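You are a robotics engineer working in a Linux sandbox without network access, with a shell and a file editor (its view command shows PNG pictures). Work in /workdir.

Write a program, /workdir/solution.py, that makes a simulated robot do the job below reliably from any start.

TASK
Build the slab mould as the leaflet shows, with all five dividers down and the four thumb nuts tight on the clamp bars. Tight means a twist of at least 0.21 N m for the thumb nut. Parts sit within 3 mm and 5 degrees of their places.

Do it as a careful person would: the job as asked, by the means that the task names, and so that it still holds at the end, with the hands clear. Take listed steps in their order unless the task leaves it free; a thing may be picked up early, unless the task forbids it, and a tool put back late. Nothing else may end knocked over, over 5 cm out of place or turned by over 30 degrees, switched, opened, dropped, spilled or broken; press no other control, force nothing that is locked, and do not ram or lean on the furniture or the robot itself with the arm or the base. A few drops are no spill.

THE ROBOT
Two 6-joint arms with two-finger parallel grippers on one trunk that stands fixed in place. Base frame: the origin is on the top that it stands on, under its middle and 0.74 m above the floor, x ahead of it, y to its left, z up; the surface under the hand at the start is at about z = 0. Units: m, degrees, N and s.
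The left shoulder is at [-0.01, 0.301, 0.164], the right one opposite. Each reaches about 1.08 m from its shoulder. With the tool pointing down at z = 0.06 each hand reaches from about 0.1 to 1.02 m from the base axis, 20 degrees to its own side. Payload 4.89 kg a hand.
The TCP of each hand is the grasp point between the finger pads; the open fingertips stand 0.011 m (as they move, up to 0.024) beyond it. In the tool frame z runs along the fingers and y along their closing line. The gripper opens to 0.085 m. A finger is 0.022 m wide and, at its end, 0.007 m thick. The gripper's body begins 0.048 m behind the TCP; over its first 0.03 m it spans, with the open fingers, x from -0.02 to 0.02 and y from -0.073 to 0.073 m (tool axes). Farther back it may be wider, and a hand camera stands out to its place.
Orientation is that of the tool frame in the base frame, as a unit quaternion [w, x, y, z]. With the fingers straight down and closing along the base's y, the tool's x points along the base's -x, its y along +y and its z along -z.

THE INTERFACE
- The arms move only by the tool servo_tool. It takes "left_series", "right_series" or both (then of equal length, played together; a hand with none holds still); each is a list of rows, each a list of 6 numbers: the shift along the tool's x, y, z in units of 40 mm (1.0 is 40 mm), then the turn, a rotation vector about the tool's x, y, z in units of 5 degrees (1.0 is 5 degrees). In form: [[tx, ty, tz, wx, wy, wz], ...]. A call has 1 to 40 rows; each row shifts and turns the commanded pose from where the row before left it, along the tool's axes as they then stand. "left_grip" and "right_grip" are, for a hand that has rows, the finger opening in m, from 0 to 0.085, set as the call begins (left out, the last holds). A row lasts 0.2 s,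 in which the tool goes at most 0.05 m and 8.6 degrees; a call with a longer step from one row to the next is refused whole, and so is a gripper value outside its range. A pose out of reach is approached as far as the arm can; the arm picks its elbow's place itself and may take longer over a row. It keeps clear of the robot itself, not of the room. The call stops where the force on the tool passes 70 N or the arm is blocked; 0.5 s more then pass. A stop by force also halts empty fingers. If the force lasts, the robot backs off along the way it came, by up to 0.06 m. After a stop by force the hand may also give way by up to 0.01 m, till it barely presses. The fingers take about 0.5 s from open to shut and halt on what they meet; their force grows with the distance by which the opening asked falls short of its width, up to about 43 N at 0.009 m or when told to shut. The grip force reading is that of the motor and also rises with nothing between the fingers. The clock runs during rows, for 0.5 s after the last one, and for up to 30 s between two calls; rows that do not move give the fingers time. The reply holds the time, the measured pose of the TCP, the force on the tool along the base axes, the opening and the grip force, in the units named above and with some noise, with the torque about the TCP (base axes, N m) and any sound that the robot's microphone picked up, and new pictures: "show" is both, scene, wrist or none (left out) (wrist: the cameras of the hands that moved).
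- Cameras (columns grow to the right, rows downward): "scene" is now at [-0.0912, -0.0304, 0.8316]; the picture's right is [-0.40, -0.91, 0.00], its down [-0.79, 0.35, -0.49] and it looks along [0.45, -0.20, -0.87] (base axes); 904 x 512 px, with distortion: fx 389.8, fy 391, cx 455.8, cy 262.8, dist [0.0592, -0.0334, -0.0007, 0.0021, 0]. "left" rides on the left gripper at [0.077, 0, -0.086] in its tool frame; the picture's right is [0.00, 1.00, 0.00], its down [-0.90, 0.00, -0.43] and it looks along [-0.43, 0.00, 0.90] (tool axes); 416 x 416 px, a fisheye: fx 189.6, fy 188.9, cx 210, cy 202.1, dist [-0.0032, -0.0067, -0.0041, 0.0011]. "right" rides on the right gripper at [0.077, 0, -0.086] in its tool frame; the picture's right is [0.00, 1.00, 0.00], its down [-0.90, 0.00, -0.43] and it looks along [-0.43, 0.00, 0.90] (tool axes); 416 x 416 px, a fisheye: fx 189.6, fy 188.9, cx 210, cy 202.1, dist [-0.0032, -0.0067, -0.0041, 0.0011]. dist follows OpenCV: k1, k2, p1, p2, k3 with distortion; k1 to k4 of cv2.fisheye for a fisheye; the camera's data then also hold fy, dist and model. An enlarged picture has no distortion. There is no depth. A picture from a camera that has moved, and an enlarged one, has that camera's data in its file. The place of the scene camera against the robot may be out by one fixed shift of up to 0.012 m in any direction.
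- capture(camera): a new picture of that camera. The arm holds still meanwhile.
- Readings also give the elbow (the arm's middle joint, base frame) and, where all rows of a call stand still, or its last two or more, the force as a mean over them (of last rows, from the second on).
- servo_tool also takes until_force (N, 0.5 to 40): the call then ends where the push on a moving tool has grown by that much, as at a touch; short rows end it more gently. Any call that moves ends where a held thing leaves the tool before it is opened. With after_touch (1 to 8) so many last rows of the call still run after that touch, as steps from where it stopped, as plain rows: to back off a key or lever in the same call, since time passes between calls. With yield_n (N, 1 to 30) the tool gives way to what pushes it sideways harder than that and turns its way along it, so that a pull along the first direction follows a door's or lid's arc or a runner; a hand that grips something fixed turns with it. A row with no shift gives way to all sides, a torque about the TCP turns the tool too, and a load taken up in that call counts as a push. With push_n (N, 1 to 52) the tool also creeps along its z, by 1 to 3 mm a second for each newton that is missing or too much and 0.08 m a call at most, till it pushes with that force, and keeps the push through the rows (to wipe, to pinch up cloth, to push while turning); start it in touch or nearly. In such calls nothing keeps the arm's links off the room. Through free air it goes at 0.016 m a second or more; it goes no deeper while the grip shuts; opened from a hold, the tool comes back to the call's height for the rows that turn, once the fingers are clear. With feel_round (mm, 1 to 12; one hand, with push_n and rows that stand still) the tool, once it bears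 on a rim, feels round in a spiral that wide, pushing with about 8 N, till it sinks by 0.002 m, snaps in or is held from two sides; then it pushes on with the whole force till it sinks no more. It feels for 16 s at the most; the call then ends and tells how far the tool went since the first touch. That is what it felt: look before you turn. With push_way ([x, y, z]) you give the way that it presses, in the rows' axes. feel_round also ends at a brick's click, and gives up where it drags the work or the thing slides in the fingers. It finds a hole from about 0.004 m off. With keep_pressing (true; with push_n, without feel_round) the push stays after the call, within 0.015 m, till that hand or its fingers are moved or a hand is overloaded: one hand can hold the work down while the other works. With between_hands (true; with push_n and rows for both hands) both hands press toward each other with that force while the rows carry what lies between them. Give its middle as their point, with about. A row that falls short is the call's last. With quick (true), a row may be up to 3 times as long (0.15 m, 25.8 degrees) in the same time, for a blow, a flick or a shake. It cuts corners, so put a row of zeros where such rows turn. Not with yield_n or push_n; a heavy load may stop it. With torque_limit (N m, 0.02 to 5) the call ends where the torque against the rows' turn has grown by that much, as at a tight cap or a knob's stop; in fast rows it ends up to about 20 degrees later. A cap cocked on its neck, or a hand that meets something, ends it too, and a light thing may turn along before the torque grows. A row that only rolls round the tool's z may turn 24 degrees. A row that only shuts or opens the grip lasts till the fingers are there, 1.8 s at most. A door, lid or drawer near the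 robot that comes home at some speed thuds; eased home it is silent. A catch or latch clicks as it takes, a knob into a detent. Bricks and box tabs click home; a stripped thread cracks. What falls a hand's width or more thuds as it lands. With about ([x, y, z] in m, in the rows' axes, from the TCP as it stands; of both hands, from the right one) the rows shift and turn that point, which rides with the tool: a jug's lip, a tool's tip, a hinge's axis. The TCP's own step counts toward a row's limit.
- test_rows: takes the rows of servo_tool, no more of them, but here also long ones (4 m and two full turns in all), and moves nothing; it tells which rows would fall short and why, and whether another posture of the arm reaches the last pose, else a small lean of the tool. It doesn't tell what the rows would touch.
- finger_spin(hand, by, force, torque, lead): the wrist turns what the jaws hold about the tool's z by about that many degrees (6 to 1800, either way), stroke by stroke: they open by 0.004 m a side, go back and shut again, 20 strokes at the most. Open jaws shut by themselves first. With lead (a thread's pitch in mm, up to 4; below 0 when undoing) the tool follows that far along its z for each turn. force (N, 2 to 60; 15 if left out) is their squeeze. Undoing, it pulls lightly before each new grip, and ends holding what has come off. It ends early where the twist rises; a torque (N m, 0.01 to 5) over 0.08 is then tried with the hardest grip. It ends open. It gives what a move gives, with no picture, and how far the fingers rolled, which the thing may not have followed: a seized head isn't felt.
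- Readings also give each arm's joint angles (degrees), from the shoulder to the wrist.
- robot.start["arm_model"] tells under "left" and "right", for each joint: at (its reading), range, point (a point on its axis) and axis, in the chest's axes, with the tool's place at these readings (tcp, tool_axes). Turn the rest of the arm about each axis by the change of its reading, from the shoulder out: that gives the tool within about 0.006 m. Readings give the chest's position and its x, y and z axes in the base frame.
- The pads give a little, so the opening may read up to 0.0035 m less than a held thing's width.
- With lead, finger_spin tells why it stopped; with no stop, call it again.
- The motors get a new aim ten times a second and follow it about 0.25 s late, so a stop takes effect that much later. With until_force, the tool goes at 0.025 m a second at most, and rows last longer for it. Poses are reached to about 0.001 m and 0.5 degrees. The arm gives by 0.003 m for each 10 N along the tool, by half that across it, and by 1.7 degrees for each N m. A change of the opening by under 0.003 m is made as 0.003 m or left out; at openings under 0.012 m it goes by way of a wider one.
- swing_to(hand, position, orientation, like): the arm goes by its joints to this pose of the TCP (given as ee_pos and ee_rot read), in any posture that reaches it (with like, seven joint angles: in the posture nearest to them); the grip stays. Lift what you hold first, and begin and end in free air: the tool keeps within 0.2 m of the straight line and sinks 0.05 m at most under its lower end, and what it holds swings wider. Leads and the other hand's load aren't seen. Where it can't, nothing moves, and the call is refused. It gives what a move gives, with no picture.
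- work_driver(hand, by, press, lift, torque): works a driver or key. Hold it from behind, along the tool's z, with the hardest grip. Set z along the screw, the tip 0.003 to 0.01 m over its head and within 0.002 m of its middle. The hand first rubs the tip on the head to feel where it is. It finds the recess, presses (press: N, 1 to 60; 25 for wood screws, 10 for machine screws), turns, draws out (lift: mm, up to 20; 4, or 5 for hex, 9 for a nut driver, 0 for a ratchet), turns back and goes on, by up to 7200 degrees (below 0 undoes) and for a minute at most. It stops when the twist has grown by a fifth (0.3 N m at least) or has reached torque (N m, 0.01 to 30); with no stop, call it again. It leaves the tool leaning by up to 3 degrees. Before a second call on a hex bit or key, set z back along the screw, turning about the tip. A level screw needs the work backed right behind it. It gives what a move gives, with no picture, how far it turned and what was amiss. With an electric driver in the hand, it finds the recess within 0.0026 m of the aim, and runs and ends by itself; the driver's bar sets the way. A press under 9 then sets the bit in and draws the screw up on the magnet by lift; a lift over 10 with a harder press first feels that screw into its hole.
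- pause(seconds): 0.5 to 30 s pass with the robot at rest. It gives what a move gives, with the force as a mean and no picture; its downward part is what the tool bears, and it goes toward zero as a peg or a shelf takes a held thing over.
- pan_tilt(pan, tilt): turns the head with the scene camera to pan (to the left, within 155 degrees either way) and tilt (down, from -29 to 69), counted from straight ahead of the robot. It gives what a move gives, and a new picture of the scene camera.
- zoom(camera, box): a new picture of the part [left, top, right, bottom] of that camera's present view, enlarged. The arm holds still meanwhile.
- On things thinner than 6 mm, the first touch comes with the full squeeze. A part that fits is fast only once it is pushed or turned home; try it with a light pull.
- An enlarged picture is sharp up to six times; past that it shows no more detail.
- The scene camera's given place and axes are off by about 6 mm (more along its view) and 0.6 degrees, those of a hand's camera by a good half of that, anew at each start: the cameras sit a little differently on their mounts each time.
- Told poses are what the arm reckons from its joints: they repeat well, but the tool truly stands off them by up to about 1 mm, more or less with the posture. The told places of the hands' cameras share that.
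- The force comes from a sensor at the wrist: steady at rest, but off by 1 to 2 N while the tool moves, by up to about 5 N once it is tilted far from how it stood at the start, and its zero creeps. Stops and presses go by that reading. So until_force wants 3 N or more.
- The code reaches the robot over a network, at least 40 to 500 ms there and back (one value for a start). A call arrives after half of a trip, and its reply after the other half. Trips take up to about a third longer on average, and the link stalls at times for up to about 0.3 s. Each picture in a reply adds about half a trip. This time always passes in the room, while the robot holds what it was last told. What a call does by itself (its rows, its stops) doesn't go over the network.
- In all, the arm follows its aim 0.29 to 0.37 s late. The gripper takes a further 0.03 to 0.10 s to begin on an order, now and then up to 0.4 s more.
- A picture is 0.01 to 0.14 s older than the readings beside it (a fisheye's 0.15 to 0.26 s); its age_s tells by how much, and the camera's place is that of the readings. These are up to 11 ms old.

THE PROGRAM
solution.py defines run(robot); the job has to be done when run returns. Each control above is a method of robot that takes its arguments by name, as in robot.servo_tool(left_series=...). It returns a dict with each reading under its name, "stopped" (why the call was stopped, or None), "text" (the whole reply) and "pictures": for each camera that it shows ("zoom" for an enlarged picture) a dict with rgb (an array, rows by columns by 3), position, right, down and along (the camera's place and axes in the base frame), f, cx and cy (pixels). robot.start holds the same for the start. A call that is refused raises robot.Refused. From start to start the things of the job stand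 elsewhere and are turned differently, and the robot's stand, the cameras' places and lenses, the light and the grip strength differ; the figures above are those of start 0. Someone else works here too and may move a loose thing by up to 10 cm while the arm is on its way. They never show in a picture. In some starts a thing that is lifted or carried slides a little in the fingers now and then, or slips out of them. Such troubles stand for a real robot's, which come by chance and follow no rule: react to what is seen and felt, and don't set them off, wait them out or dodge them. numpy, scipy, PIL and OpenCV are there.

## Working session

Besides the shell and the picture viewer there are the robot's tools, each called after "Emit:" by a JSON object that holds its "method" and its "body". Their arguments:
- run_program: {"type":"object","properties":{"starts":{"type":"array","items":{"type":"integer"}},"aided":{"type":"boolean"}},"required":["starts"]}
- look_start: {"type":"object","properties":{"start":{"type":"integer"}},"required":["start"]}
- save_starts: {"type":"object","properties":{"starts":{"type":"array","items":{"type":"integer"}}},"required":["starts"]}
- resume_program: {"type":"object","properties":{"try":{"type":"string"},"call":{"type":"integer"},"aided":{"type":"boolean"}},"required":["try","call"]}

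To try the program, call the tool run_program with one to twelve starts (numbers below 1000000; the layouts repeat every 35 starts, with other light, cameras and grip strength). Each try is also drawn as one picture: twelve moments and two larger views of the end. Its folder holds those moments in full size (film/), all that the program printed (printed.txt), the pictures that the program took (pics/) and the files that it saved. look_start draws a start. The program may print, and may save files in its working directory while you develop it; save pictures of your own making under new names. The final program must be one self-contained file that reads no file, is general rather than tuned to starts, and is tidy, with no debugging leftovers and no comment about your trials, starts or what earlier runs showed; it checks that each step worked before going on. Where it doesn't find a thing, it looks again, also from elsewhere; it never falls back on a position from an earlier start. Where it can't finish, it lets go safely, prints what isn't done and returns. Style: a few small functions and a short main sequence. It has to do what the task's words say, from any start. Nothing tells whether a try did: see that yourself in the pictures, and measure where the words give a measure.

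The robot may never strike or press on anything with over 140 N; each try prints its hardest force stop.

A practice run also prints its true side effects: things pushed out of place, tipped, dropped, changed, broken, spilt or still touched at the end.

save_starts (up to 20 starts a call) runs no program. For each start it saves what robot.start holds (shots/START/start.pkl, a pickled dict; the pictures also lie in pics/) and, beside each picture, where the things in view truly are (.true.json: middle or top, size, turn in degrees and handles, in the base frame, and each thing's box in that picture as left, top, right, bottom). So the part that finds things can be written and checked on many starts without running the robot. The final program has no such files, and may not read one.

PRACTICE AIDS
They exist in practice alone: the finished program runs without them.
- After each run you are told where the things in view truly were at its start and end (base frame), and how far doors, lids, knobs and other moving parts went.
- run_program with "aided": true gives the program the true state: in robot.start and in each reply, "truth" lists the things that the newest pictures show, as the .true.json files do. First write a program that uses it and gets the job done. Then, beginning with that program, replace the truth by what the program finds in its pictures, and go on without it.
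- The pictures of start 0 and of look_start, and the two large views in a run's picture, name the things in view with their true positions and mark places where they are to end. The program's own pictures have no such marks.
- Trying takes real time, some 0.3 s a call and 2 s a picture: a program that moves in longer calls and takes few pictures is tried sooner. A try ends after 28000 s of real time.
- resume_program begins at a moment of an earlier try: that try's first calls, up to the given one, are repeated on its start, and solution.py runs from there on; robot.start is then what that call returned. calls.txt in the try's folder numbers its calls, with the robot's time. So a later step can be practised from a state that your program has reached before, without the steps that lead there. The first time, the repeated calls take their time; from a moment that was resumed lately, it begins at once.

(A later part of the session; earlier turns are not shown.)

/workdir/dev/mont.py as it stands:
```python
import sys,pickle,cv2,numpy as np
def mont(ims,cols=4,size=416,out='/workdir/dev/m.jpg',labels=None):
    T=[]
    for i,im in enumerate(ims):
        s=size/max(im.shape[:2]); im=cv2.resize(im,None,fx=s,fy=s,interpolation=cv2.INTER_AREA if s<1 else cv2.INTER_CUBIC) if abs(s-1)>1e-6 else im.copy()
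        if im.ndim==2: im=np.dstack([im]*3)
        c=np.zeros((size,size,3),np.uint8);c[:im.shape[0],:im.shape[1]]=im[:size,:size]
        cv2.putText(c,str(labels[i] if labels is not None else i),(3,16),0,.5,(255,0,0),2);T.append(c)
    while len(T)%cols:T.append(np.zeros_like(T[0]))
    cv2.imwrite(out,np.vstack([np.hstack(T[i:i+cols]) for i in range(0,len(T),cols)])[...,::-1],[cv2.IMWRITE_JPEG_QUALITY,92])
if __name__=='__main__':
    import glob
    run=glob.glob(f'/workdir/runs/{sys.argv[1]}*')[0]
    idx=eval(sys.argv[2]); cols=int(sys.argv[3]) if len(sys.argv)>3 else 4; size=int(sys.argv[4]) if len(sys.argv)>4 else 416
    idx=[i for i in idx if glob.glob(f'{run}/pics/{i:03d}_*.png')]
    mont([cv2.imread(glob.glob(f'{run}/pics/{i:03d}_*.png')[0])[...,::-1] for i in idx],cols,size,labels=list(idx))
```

View /workdir/dev/m.jpg

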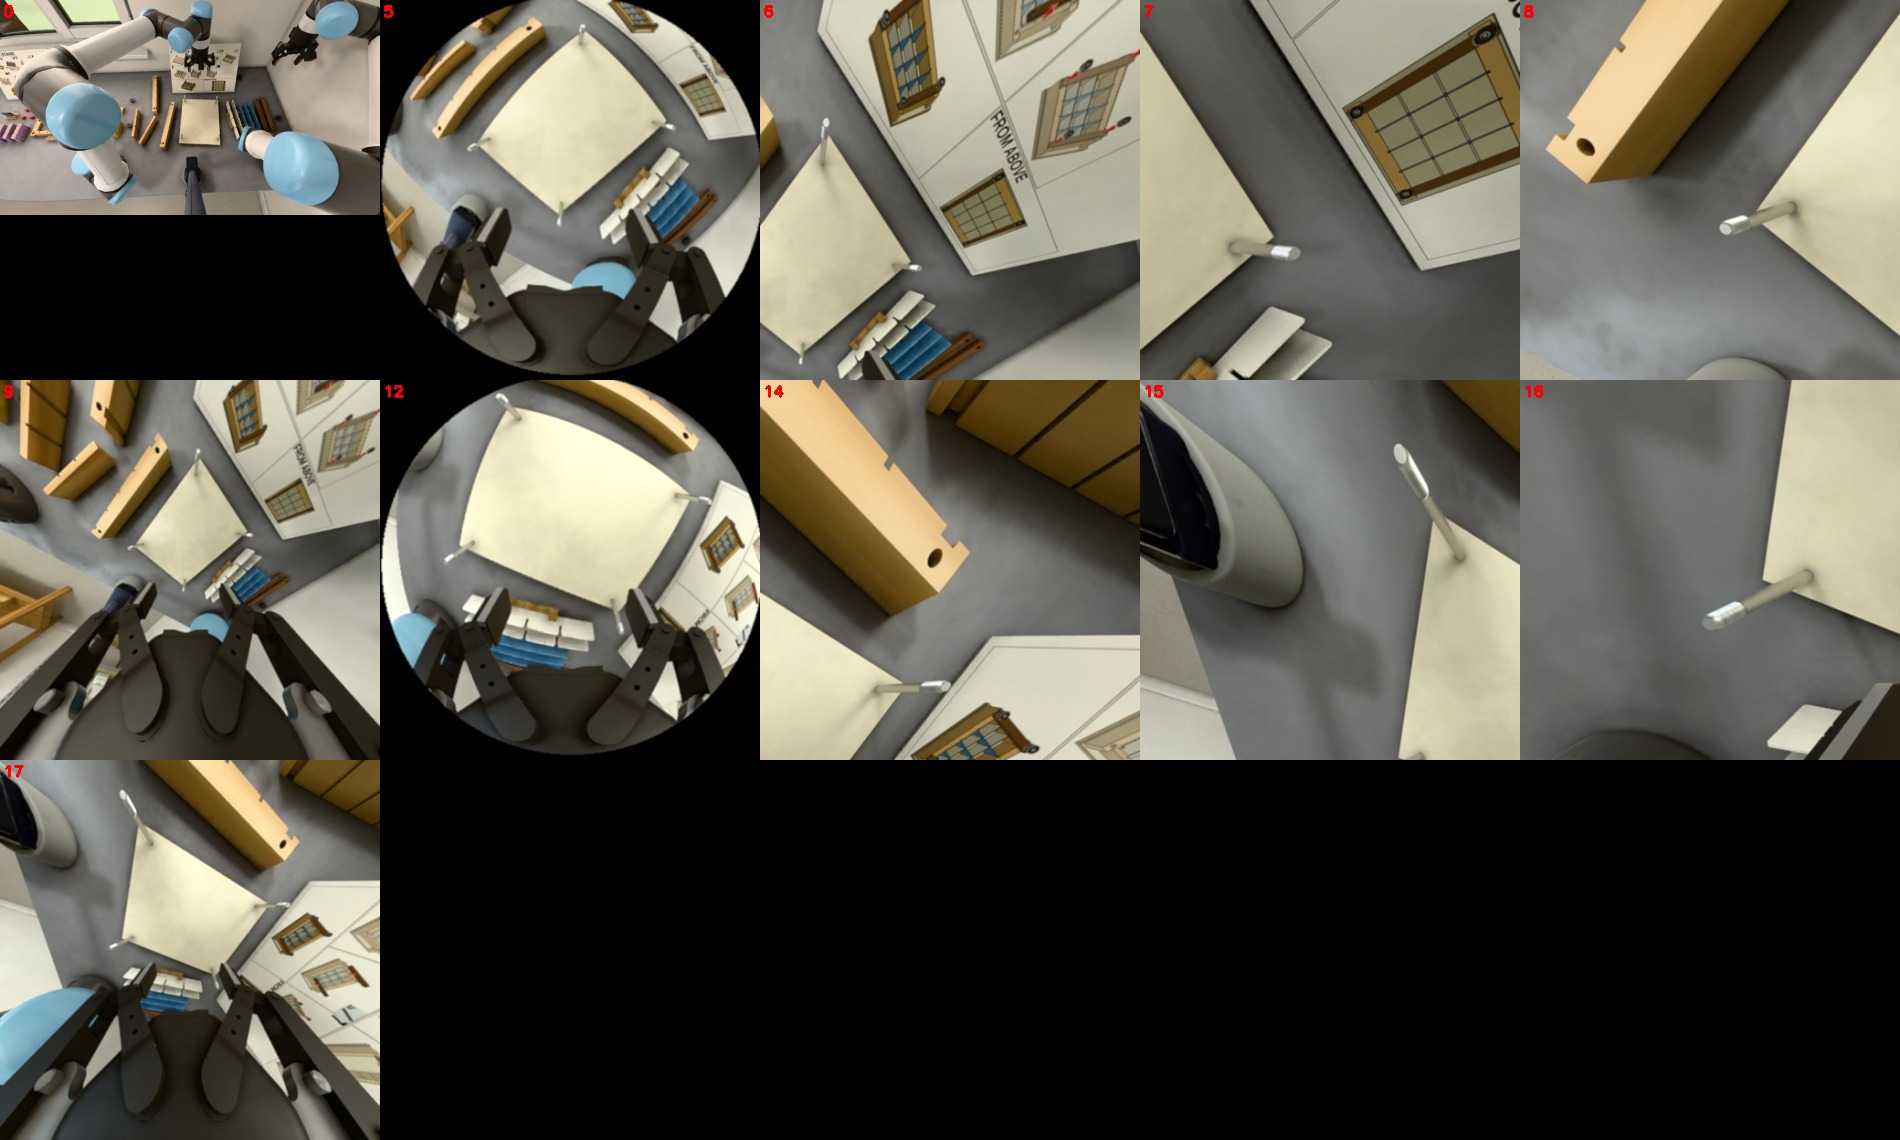

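```bash
cd /workdir; mkdir -p src; python3 -c "
import pickle,numpy as np
L,S=pickle.load(open('runs/014_start22/log.pkl','rb'))
import pprint
for s in ('left','right'):
  for k,v in S['arm_model'][s].items(): print(s,k,v)
for s in range(35):
  d=pickle.load(open(f'shots/{s}/start.pkl','rb'));print(s,d['left_ee_pos'],d['left_ee_rot'],d['right_ee_pos'],d['right_ee_rot'],d['right_joint angles'][0],d['head pan, tilt'])
"
cat > dev/e0.py <<'E'
import numpy as np,cv2,pickle
from scipy.spatial.transform import Rotation as Rot
def pose(x=0,y=0,z=0,yaw=0,pitch=0,roll=0):
    T=np.eye(4);T[:3,:3]=Rot.from_euler('ZYX',[yaw,pitch,roll],degrees=True).as_matrix();T[:3,3]=x,y,z;return T
inv=np.linalg.inv
def apply(T,P): return np.asarray(P)@T[:3,:3].T+T[:3,3]
GAM=1.
class View:
    def __init__(s,p):
        s.p=p;s.T=np.eye(4);s.T[:3,:3]=Rot.from_matrix(np.array([p['right'],p['down'],p['along']]).T).as_matrix();s.T[:3,3]=p['position']
        s.img=((p['rgb']/255.)**GAM*255).astype(np.float32)
    def pix(s,c):
        p=s.p
        if p.get('model')=='fisheye':
            r=np.hypot(c[...,0],c[...,1])+1e-12;t=np.arctan2(r,c[...,2]);k=p['dist']
            m=t*(1+k[0]*t**2+k[1]*t**4+k[2]*t**6+k[3]*t**8)/r;m=np.where(t<1.04,m,1e3)
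        else: m=1/np.maximum(c[...,2],1e-6)
        return np.stack([p['f']*c[...,0]*m+p['cx'],p.get('fy',p['f'])*c[...,1]*m+p['cy']],-1)
def chain(pts,step=.008,closed=True):
    pts=np.array(pts,float);out=[]
    for a,b in zip(pts,np.roll(pts,-1,0) if closed else pts[1:]):
        n=max(1,round(np.linalg.norm(b-a)/step))
        out+= [a+(b-a)*((i+np.linspace(.15,.85,5))/n)[:,None] for i in range(n)]
    return np.array(out)
def edges(v,C,reach):
    uv=v.pix(C);t=uv[:,-1]-uv[:,0];n=t[:,::-1]*[1,-1]/(np.linalg.norm(t,axis=1)[:,None]+1e-9)
    o=np.arange(-reach,reach+.1,.25)
    g=(uv[:,:,None]+n[:,None,None]*o[:,None]).astype(np.float32).reshape(-1,len(o),2)
    ok=((uv>reach+2)&(uv<413-reach)).all((1,2))
    val=cv2.remap(cv2.GaussianBlur(v.img,(0,0),.6),g,None,cv2.INTER_CUBIC).reshape(len(uv),5,len(o),3).mean(1)
    G=np.linalg.norm(val[:,4:]-val[:,:-4],axis=2);o=o[2:-2]
    k=np.clip((G*np.exp(-(o/reach)**2)).argmax(1),1,len(o)-2);i=np.arange(len(k))
    for _ in range(4): k=np.clip(k+(G[i,k+1]>G[i,k])-(G[i,k-1]>G[i,k])*1,1,len(o)-2)
    a,b,c=G[i,k-1],G[i,k],G[i,k+1]
    d=o[k]+.25*np.clip((a-c)/(2*(a-2*b+c)-1e-9),-1,1)
    return uv[:,2]+n*d[:,None],n,ok&(b>10)&(b>=a)&(b>=c)
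def fit(V,f,x,sig,reaches):
    x=np.array(x,float);x0=x.copy();sig=np.array(sig,float)
    for reach in reaches:
        M=[]
        for v in V:
            C=f(x,v);px=np.median(np.linalg.norm(v.pix(C[:,-1])-v.pix(C[:,0]),axis=1)/np.linalg.norm(C[:,-1]-C[:,0],axis=1))
            M.append(edges(v,C,np.clip(round(reach*min(px,4000)),3,40)))
        res=lambda x:np.concatenate([(((v.pix(f(x,v)[:,2])-m[0])*m[1]).sum(1))[m[2]] for v,m in zip(V,M)])
        r=res(x);J=np.array([(res(x+np.eye(len(x))[i]*sig[i]*.01)-r)*100 for i in range(len(x))]).T
        d=np.zeros(len(x))
        for it in range(8):
            e=r+J@d;s=max(.1,1.5*np.median(abs(e)));w=1/(1+(e/s/1.5)**2)**2/s**2
            H=J.T@(J*w[:,None])+np.eye(len(x))
            d=-np.linalg.solve(H,J.T@(w*r)+(x-x0)/sig)
        x+=d*sig
    return x,np.sqrt(np.diag(inv(H)))*sig,s,M
E
cat > dev/c0.py <<'E'
import e0
from e0 import *
np.set_printoptions(precision=3,suppress=True,linewidth=170)
L,S=pickle.load(open('../runs/014_start22/log.pkl','rb'))
b=[t for t in S['truth'] if 'base' in t['name']][0];print(b)
U=chain([[-.15,-.116,0],[.15,-.116,0],[.15,.116,0],[-.15,.116,0]])
def f(x,v):
    T=inv(v.T@pose(*x[:3]/1e3,*x[3:6]))@pose(x[6]/1e3,x[7]/1e3,x[9]/1e3,x[8])
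    return apply(T,U*[1+x[10]/150,1+x[11]/116,1])
for e0.GAM in (1,2.2):
 for side in ('left','right'):
  for kind in ('fish','zoom'):
    V=[View(l['pic']) for l in L[:48] if l['side']==side and (l['box'] is None if kind=='fish' else l['pic']['f']>400)]
    x,sd,s,M=fit(V,f,[0]*6+[b['centre'][0]*1e3,b['centre'][1]*1e3,b['yaw'],12,0,0],[4,4,4,.5,.5,.5,3,3,1,.001,1,1],[.008,.004,.002,.001,.001])
    print(side,kind,len(V),x,round(s,3));print('     ',sd)
    if kind=='fish' and e0.GAM==1:
      for v in V:
        y,sd,s,_=fit([v],f,x,[1e-6]*6+[3,3,1,3,1e-6,1e-6],[.002,.001]);print('        ',(y-x)[6:10],round(s,3))
E
cd dev; time python3 c0.py
```

```text
left at [36.93, 17.47, 0.0, 81.14, 98.64, 90.01, 36.96]
left range [[-170.0, 170.0], [-95.0, 112.0], [0.0, 0.0], [2.0, 164.0], [-66.0, 273.0], [-170.0, 170.0], [-175.0, 175.0]]
left point [[0.06, 0.42, 0.0], [-0.0229, 0.3097, 0.0], [-0.0229, 0.3097, 0.0], [0.1578, 0.3377, 0.4054], [0.4676, 0.1049, 0.3467], [0.3913, 0.0034, 0.3467], [0.4713, -0.0567, 0.2468]]
left axis [[0.0, 0.0, -1.0], [0.6008, 0.7994, 0.0], [0.0, 0.0, 0.0], [0.6008, 0.7994, 0.0], [-0.6008, -0.7994, 0.0], [0.7994, -0.6008, 0.0005], [-0.0005, 0.0002, 1.0]]
left slides [False, False, False, False, False, False, False]
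left tcp [0.4714, -0.0568, 0.1048]
left tool_axes [[-1.0, -0.0005, -0.0005], [-0.0005, 1.0, -0.0002], [0.0005, -0.0002, -1.0]]
right at [-22.73, -26.69, 0.0, 105.77, 79.08, 89.99, -22.75]
right range [[-170.0, 170.0], [-95.0, 112.0], [0.0, 0.0], [2.0, 164.0], [-66.0, 273.0], [-170.0, 170.0], [-175.0, 175.0]]
right point [[0.06, -0.42, 0.0], [0.1133, -0.2927, 0.0], [0.1133, -0.2927, 0.0], [-0.1134, -0.3398, 0.3797], [0.2416, -0.4885, 0.454], [0.2907, -0.3713, 0.454], [0.3829, -0.41, 0.354]]
right axis [[0.0, 0.0, 1.0], [0.3863, 0.9224, 0.0], [0.0, 0.0, 0.0], [0.3863, 0.9224, 0.0], [-0.3863, -0.9224, 0.0], [-0.9224, 0.3863, -0.0001], [0.0002, 0.0001, -1.0]]
right slides [False, False, False, False, False, False, False]
right tcp [0.383, -0.41, 0.212]
right tool_axes [[-1.0, -0.0004, -0.0002], [-0.0004, 1.0, 0.0001], [0.0002, 0.0001, -1.0]]
0 [0.5601, -0.0319, 0.3232] [0.0, 0.0, 1.0, 0.0] [0.4226, -0.5255, 0.3278] [0.0, -0.001, 1.0, -0.001] -37.0 [-23.8, 60.3]
1 [0.4742, -0.0154, 0.2901] [0.0, 0.0, 1.0, 0.0] [0.2671, -0.3925, 0.3074] [0.0, 0.0, 1.0, 0.0] -32.4 [-32.2, 60.9]
2 [0.4748, -0.004, 0.2696] [0.0, 0.0, 1.0, 0.0] [0.3572, -0.4316, 0.303] [-0.002, -0.001, 1.0, 0.002] -29.1 [-16.6, 63.4]
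3 [0.5602, 0.0311, 0.2712] [0.0, 0.0, 1.0, 0.0] [0.4224, -0.3697, 0.3419] [0.0, 0.003, 1.0, 0.002] -13.7 [-5.1, 65.4]
4 [0.3816, -0.0732, 0.3614] [0.0, -0.001, 1.0, -0.001] [0.2993, -0.3684, 0.3467] [0.003, 0.001, 1.0, -0.001] -21.1 [-33.3, 58.7]
5 [0.4746, -0.0162, 0.2782] [0.0, 0.0, 1.0, 0.0] [0.4695, -0.5032, 0.301] [0.0, -0.001, 1.0, -0.001] -30.2 [-30.3, 63.4]
6 [0.4695, -0.0691, 0.2778] [0.0, 0.0, 1.0, 0.0] [0.5104, -0.5334, 0.3081] [0.001, -0.001, 1.0, 0.0] -31.0 [-18.5, 61.2]
7 [0.558, -0.0583, 0.3119] [0.0, 0.0, 1.0, 0.0] [0.5058, -0.5581, 0.3428] [0.001, 0.0, 1.0, 0.0] -34.0 [-11.9, 61.9]
8 [0.5612, -0.0014, 0.3513] [0.001, 0.0, 1.0, -0.001] [0.325, -0.4574, 0.2673] [0.0, -0.001, 1.0, -0.001] -38.0 [-36.5, 58.3]
9 [0.3865, -0.0356, 0.336] [0.0, 0.0, 1.0, 0.0] [0.4061, -0.4982, 0.3397] [0.0, -0.002, 1.0, -0.001] -34.9 [-45.7, 58.9]
10 [0.5606, -0.0272, 0.3179] [0.0, 0.0, 1.0, 0.0] [0.4768, -0.5017, 0.3401] [0.0, 0.0, 1.0, 0.0] -29.5 [-43.8, 56.8]
11 [0.3825, -0.0674, 0.286] [0.0, -0.001, 1.0, 0.0] [0.3077, -0.4695, 0.2827] [-0.001, -0.001, 1.0, -0.001] -43.3 [-0.1, 62.7]
12 [0.3836, -0.0614, 0.3551] [0.0, 0.0, 1.0, 0.0] [0.3547, -0.4353, 0.337] [0.001, 0.004, 1.0, 0.002] -30.2 [-3.5, 63.7]
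13 [0.5605, -0.0261, 0.3443] [0.0, 0.0, 1.0, 0.0] [0.4197, -0.4392, 0.3725] [0.0, 0.0, 1.0, 0.0] -24.9 [-6.5, 60.8]
14 [0.4742, -0.0229, 0.2776] [0.0, 0.0, 1.0, -0.001] [0.383, -0.41, 0.2758] [0.0, 0.0, 1.0, 0.0] -22.8 [-14.8, 63.7]
15 [0.4747, -0.0139, 0.2951] [0.0, -0.001, 1.0, 0.0] [0.227, -0.3147, 0.2898] [-0.002, -0.004, 1.0, -0.001] -10.3 [-14.6, 62.2]
16 [0.3882, -0.0156, 0.37] [0.0, -0.001, 1.0, 0.0] [0.3345, -0.5153, 0.2747] [0.0, 0.0, 1.0, -0.001] -46.5 [-27.5, 54.8]
17 [0.3811, -0.0746, 0.3658] [0.0, 0.0, 1.0, 0.0] [0.3206, -0.4607, 0.3351] [0.0, -0.001, 1.0, -0.001] -39.4 [0.8, 61.8]
18 [0.5568, -0.0705, 0.3063] [0.0, -0.001, 1.0, 0.0] [0.4589, -0.5519, 0.2835] [0.001, 0.0, 1.0, 0.0] -37.0 [-46.6, 61.4]
19 [0.5607, -0.0202, 0.3227] [0.0, 0.0, 1.0, 0.0] [0.3858, -0.4721, 0.3566] [0.0, 0.0, 1.0, 0.0] -33.1 [1.2, 62.7]
20 [0.3827, -0.0674, 0.2949] [0.0, -0.001, 1.0, 0.0] [0.3499, -0.509, 0.3069] [0.001, -0.001, 1.0, -0.001] -43.3 [-31.3, 64.6]
21 [0.5597, -0.0386, 0.3172] [0.0, -0.001, 1.0, 0.0] [0.3482, -0.4406, 0.3126] [0.001, -0.001, 1.0, -0.002] -31.6 [-18.4, 60.4]
22 [0.4714, -0.0565, 0.2687] [0.0, -0.001, 1.0, 0.0] [0.383, -0.4097, 0.376] [0.0, 0.0, 1.0, 0.0] -22.7 [-2.6, 60.3]
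23 [0.3842, -0.0562, 0.3619] [0.0, -0.001, 1.0, 0.0] [0.4157, -0.465, 0.3294] [-0.001, -0.001, 1.0, 0.0] -29.2 [-30.2, 60.3]
24 [0.387, -0.0421, 0.3007] [0.0, -0.002, 1.0, 0.0] [0.4546, -0.5207, 0.3326] [0.0, -0.001, 1.0, -0.001] -33.5 [-25.0, 61.8]
25 [0.5611, -0.005, 0.3063] [0.0, 0.0, 1.0, 0.0] [0.3558, -0.434, 0.2935] [-0.001, 0.0, 1.0, 0.0] -29.7 [-15.1, 61.0]
26 [0.3851, -0.0512, 0.3477] [-0.001, -0.001, 1.0, 0.0] [0.2903, -0.376, 0.2702] [0.0, -0.002, 1.0, 0.0] -24.1 [-52.6, 59.5]
27 [0.4746, -0.0179, 0.2694] [0.0, -0.001, 1.0, 0.0] [0.2054, -0.7847, 0.3039] [0.0, 0.0, 1.0, -0.001] -88.3 [-35.4, 61.0]
28 [0.388, -0.0058, 0.3686] [0.0, 0.0, 1.0, 0.0] [0.3806, -0.4116, 0.3545] [0.0, -0.001, 1.0, 0.001] -23.3 [-19.8, 64.6]
29 [0.4679, -0.0788, 0.3712] [-0.001, 0.0, 1.0, 0.0] [0.3162, -0.4639, 0.2728] [0.0, -0.001, 1.0, -0.001] -40.8 [-14.9, 64.7]
30 [0.4714, -0.0569, 0.2682] [0.0, 0.0, 1.0, 0.0] [0.3592, -0.4306, 0.3387] [0.0, -0.001, 1.0, 0.0] -28.7 [-3.1, 63.1]
31 [0.4733, -0.042, 0.3022] [0.0, -0.001, 1.0, 0.0] [0.2266, -0.3158, 0.2879] [0.001, -0.001, 1.0, 0.001] -11.2 [-20.0, 59.8]
32 [0.3839, -0.0572, 0.3176] [0.0, -0.001, 1.0, 0.0] [0.219, -0.3211, 0.3254] [0.0, 0.0, 1.0, 0.0] -13.8 [-46.4, 54.0]
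33 [0.384, -0.0573, 0.3095] [0.0, 0.0, 1.0, 0.0] [0.3788, -0.4134, 0.371] [0.0, 0.0, 1.0, 0.0] -23.8 [-9.3, 60.3]
34 [0.5609, -0.0045, 0.3505] [0.0, 0.0, 1.0, 0.0] [0.513, -0.2821, 0.2719] [0.0, 0.0, 1.0, 0.0] 0.5 [-45.7, 59.0]
{'name': 'slab mould base', 'centre': [0.31, -0.061, 0.046], 'size': [0.3, 0.232, 0.092], 'yaw': -5.0, 'tilt': 0, 'foot_top_z': [0.0, 0.092]}
left fish 5 [  3.392   1.231   4.093   0.402  -0.257  -0.209 311.16  -59.545  -5.785  12.     -0.465  -0.39 ] 0.102
      [0.25  0.086 0.128 0.321 0.156 0.014 0.015 0.012 0.356 0.001 0.074 0.058]
         [-0.109  0.143 -0.012  0.029] 0.1
         [ 0.106 -0.074  0.024 -0.046] 0.1
         [-0.025 -0.055 -0.038  0.032] 0.105
         [-0.056  0.06   0.036 -0.003] 0.1
         [-0.004 -0.201  0.008  0.018] 0.107
left zoom 6 [  2.883   2.272   2.359  -0.001  -0.143  -0.048 310.953 -59.589  -5.327  12.      0.462   0.194] 0.1
      [0.283 0.137 0.174 0.393 0.189 0.022 0.02  0.012 0.436 0.001 0.092 0.065]
right fish 5 [ -1.755  -0.381   4.381   0.082   0.047   0.115 310.312 -60.031  -5.227  12.     -0.769  -0.693] 0.112
      [0.234 0.098 0.145 0.327 0.153 0.016 0.019 0.013 0.36  0.001 0.082 0.067]
         [-0.007  0.088 -0.027 -0.073] 0.1
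         [ 0.509 -0.077  0.039 -0.056] 0.1
         [ 0.017 -0.093 -0.029  0.053] 0.102
         [-0.108  0.026 -0.003 -0.013] 0.107
         [-0.019  0.001 -0.01   0.076] 0.104
right zoom 5 [ -2.228   0.183   2.903   0.103  -0.037   0.238 310.218 -59.874  -5.245  12.     -0.041  -0.09 ] 0.1
      [0.195 0.106 0.13  0.316 0.144 0.022 0.022 0.013 0.348 0.001 0.062 0.048]
left fish 5 [  3.171   0.866   4.864   0.3    -0.184  -0.244 311.12  -59.428  -5.664  12.     -1.396  -1.251] 0.1
      [0.248 0.085 0.124 0.318 0.155 0.014 0.015 0.012 0.354 0.001 0.072 0.056]
left zoom 6 [  2.81    1.423   3.731   0.07   -0.157  -0.086 311.055 -59.546  -5.403  12.     -0.482  -0.474] 0.1
      [0.274 0.107 0.15  0.382 0.184 0.022 0.021 0.012 0.424 0.001 0.071 0.052]
right fish 5 [ -1.99   -0.549   5.038  -0.079   0.144   0.108 310.343 -59.997  -5.033  12.     -1.418  -1.348] 0.111
      [0.231 0.098 0.143 0.324 0.152 0.016 0.018 0.013 0.357 0.001 0.081 0.066]
right zoom 5 [ -2.285   0.091   3.049   0.114  -0.032   0.229 310.215 -59.843  -5.251  12.     -0.225  -0.277] 0.1
      [0.197 0.111 0.134 0.315 0.143 0.023 0.022 0.013 0.347 0.001 0.064 0.049]
real	0m1.439s
user	0m1.339s
sys	0m0.145s
```

```bash
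cd /workdir/dev; python3 -c "
import pickle,numpy as np
from mont import mont
L=pickle.load(open('../runs/005_start0/log.pkl','rb'))
I=[0,3,8,10,13,14,17,19,22,23,26,27,29,30,31]
mont([L[i]['pic']['rgb'] for i in I],5,380,labels=I)
"
```

```text
(no output)
```

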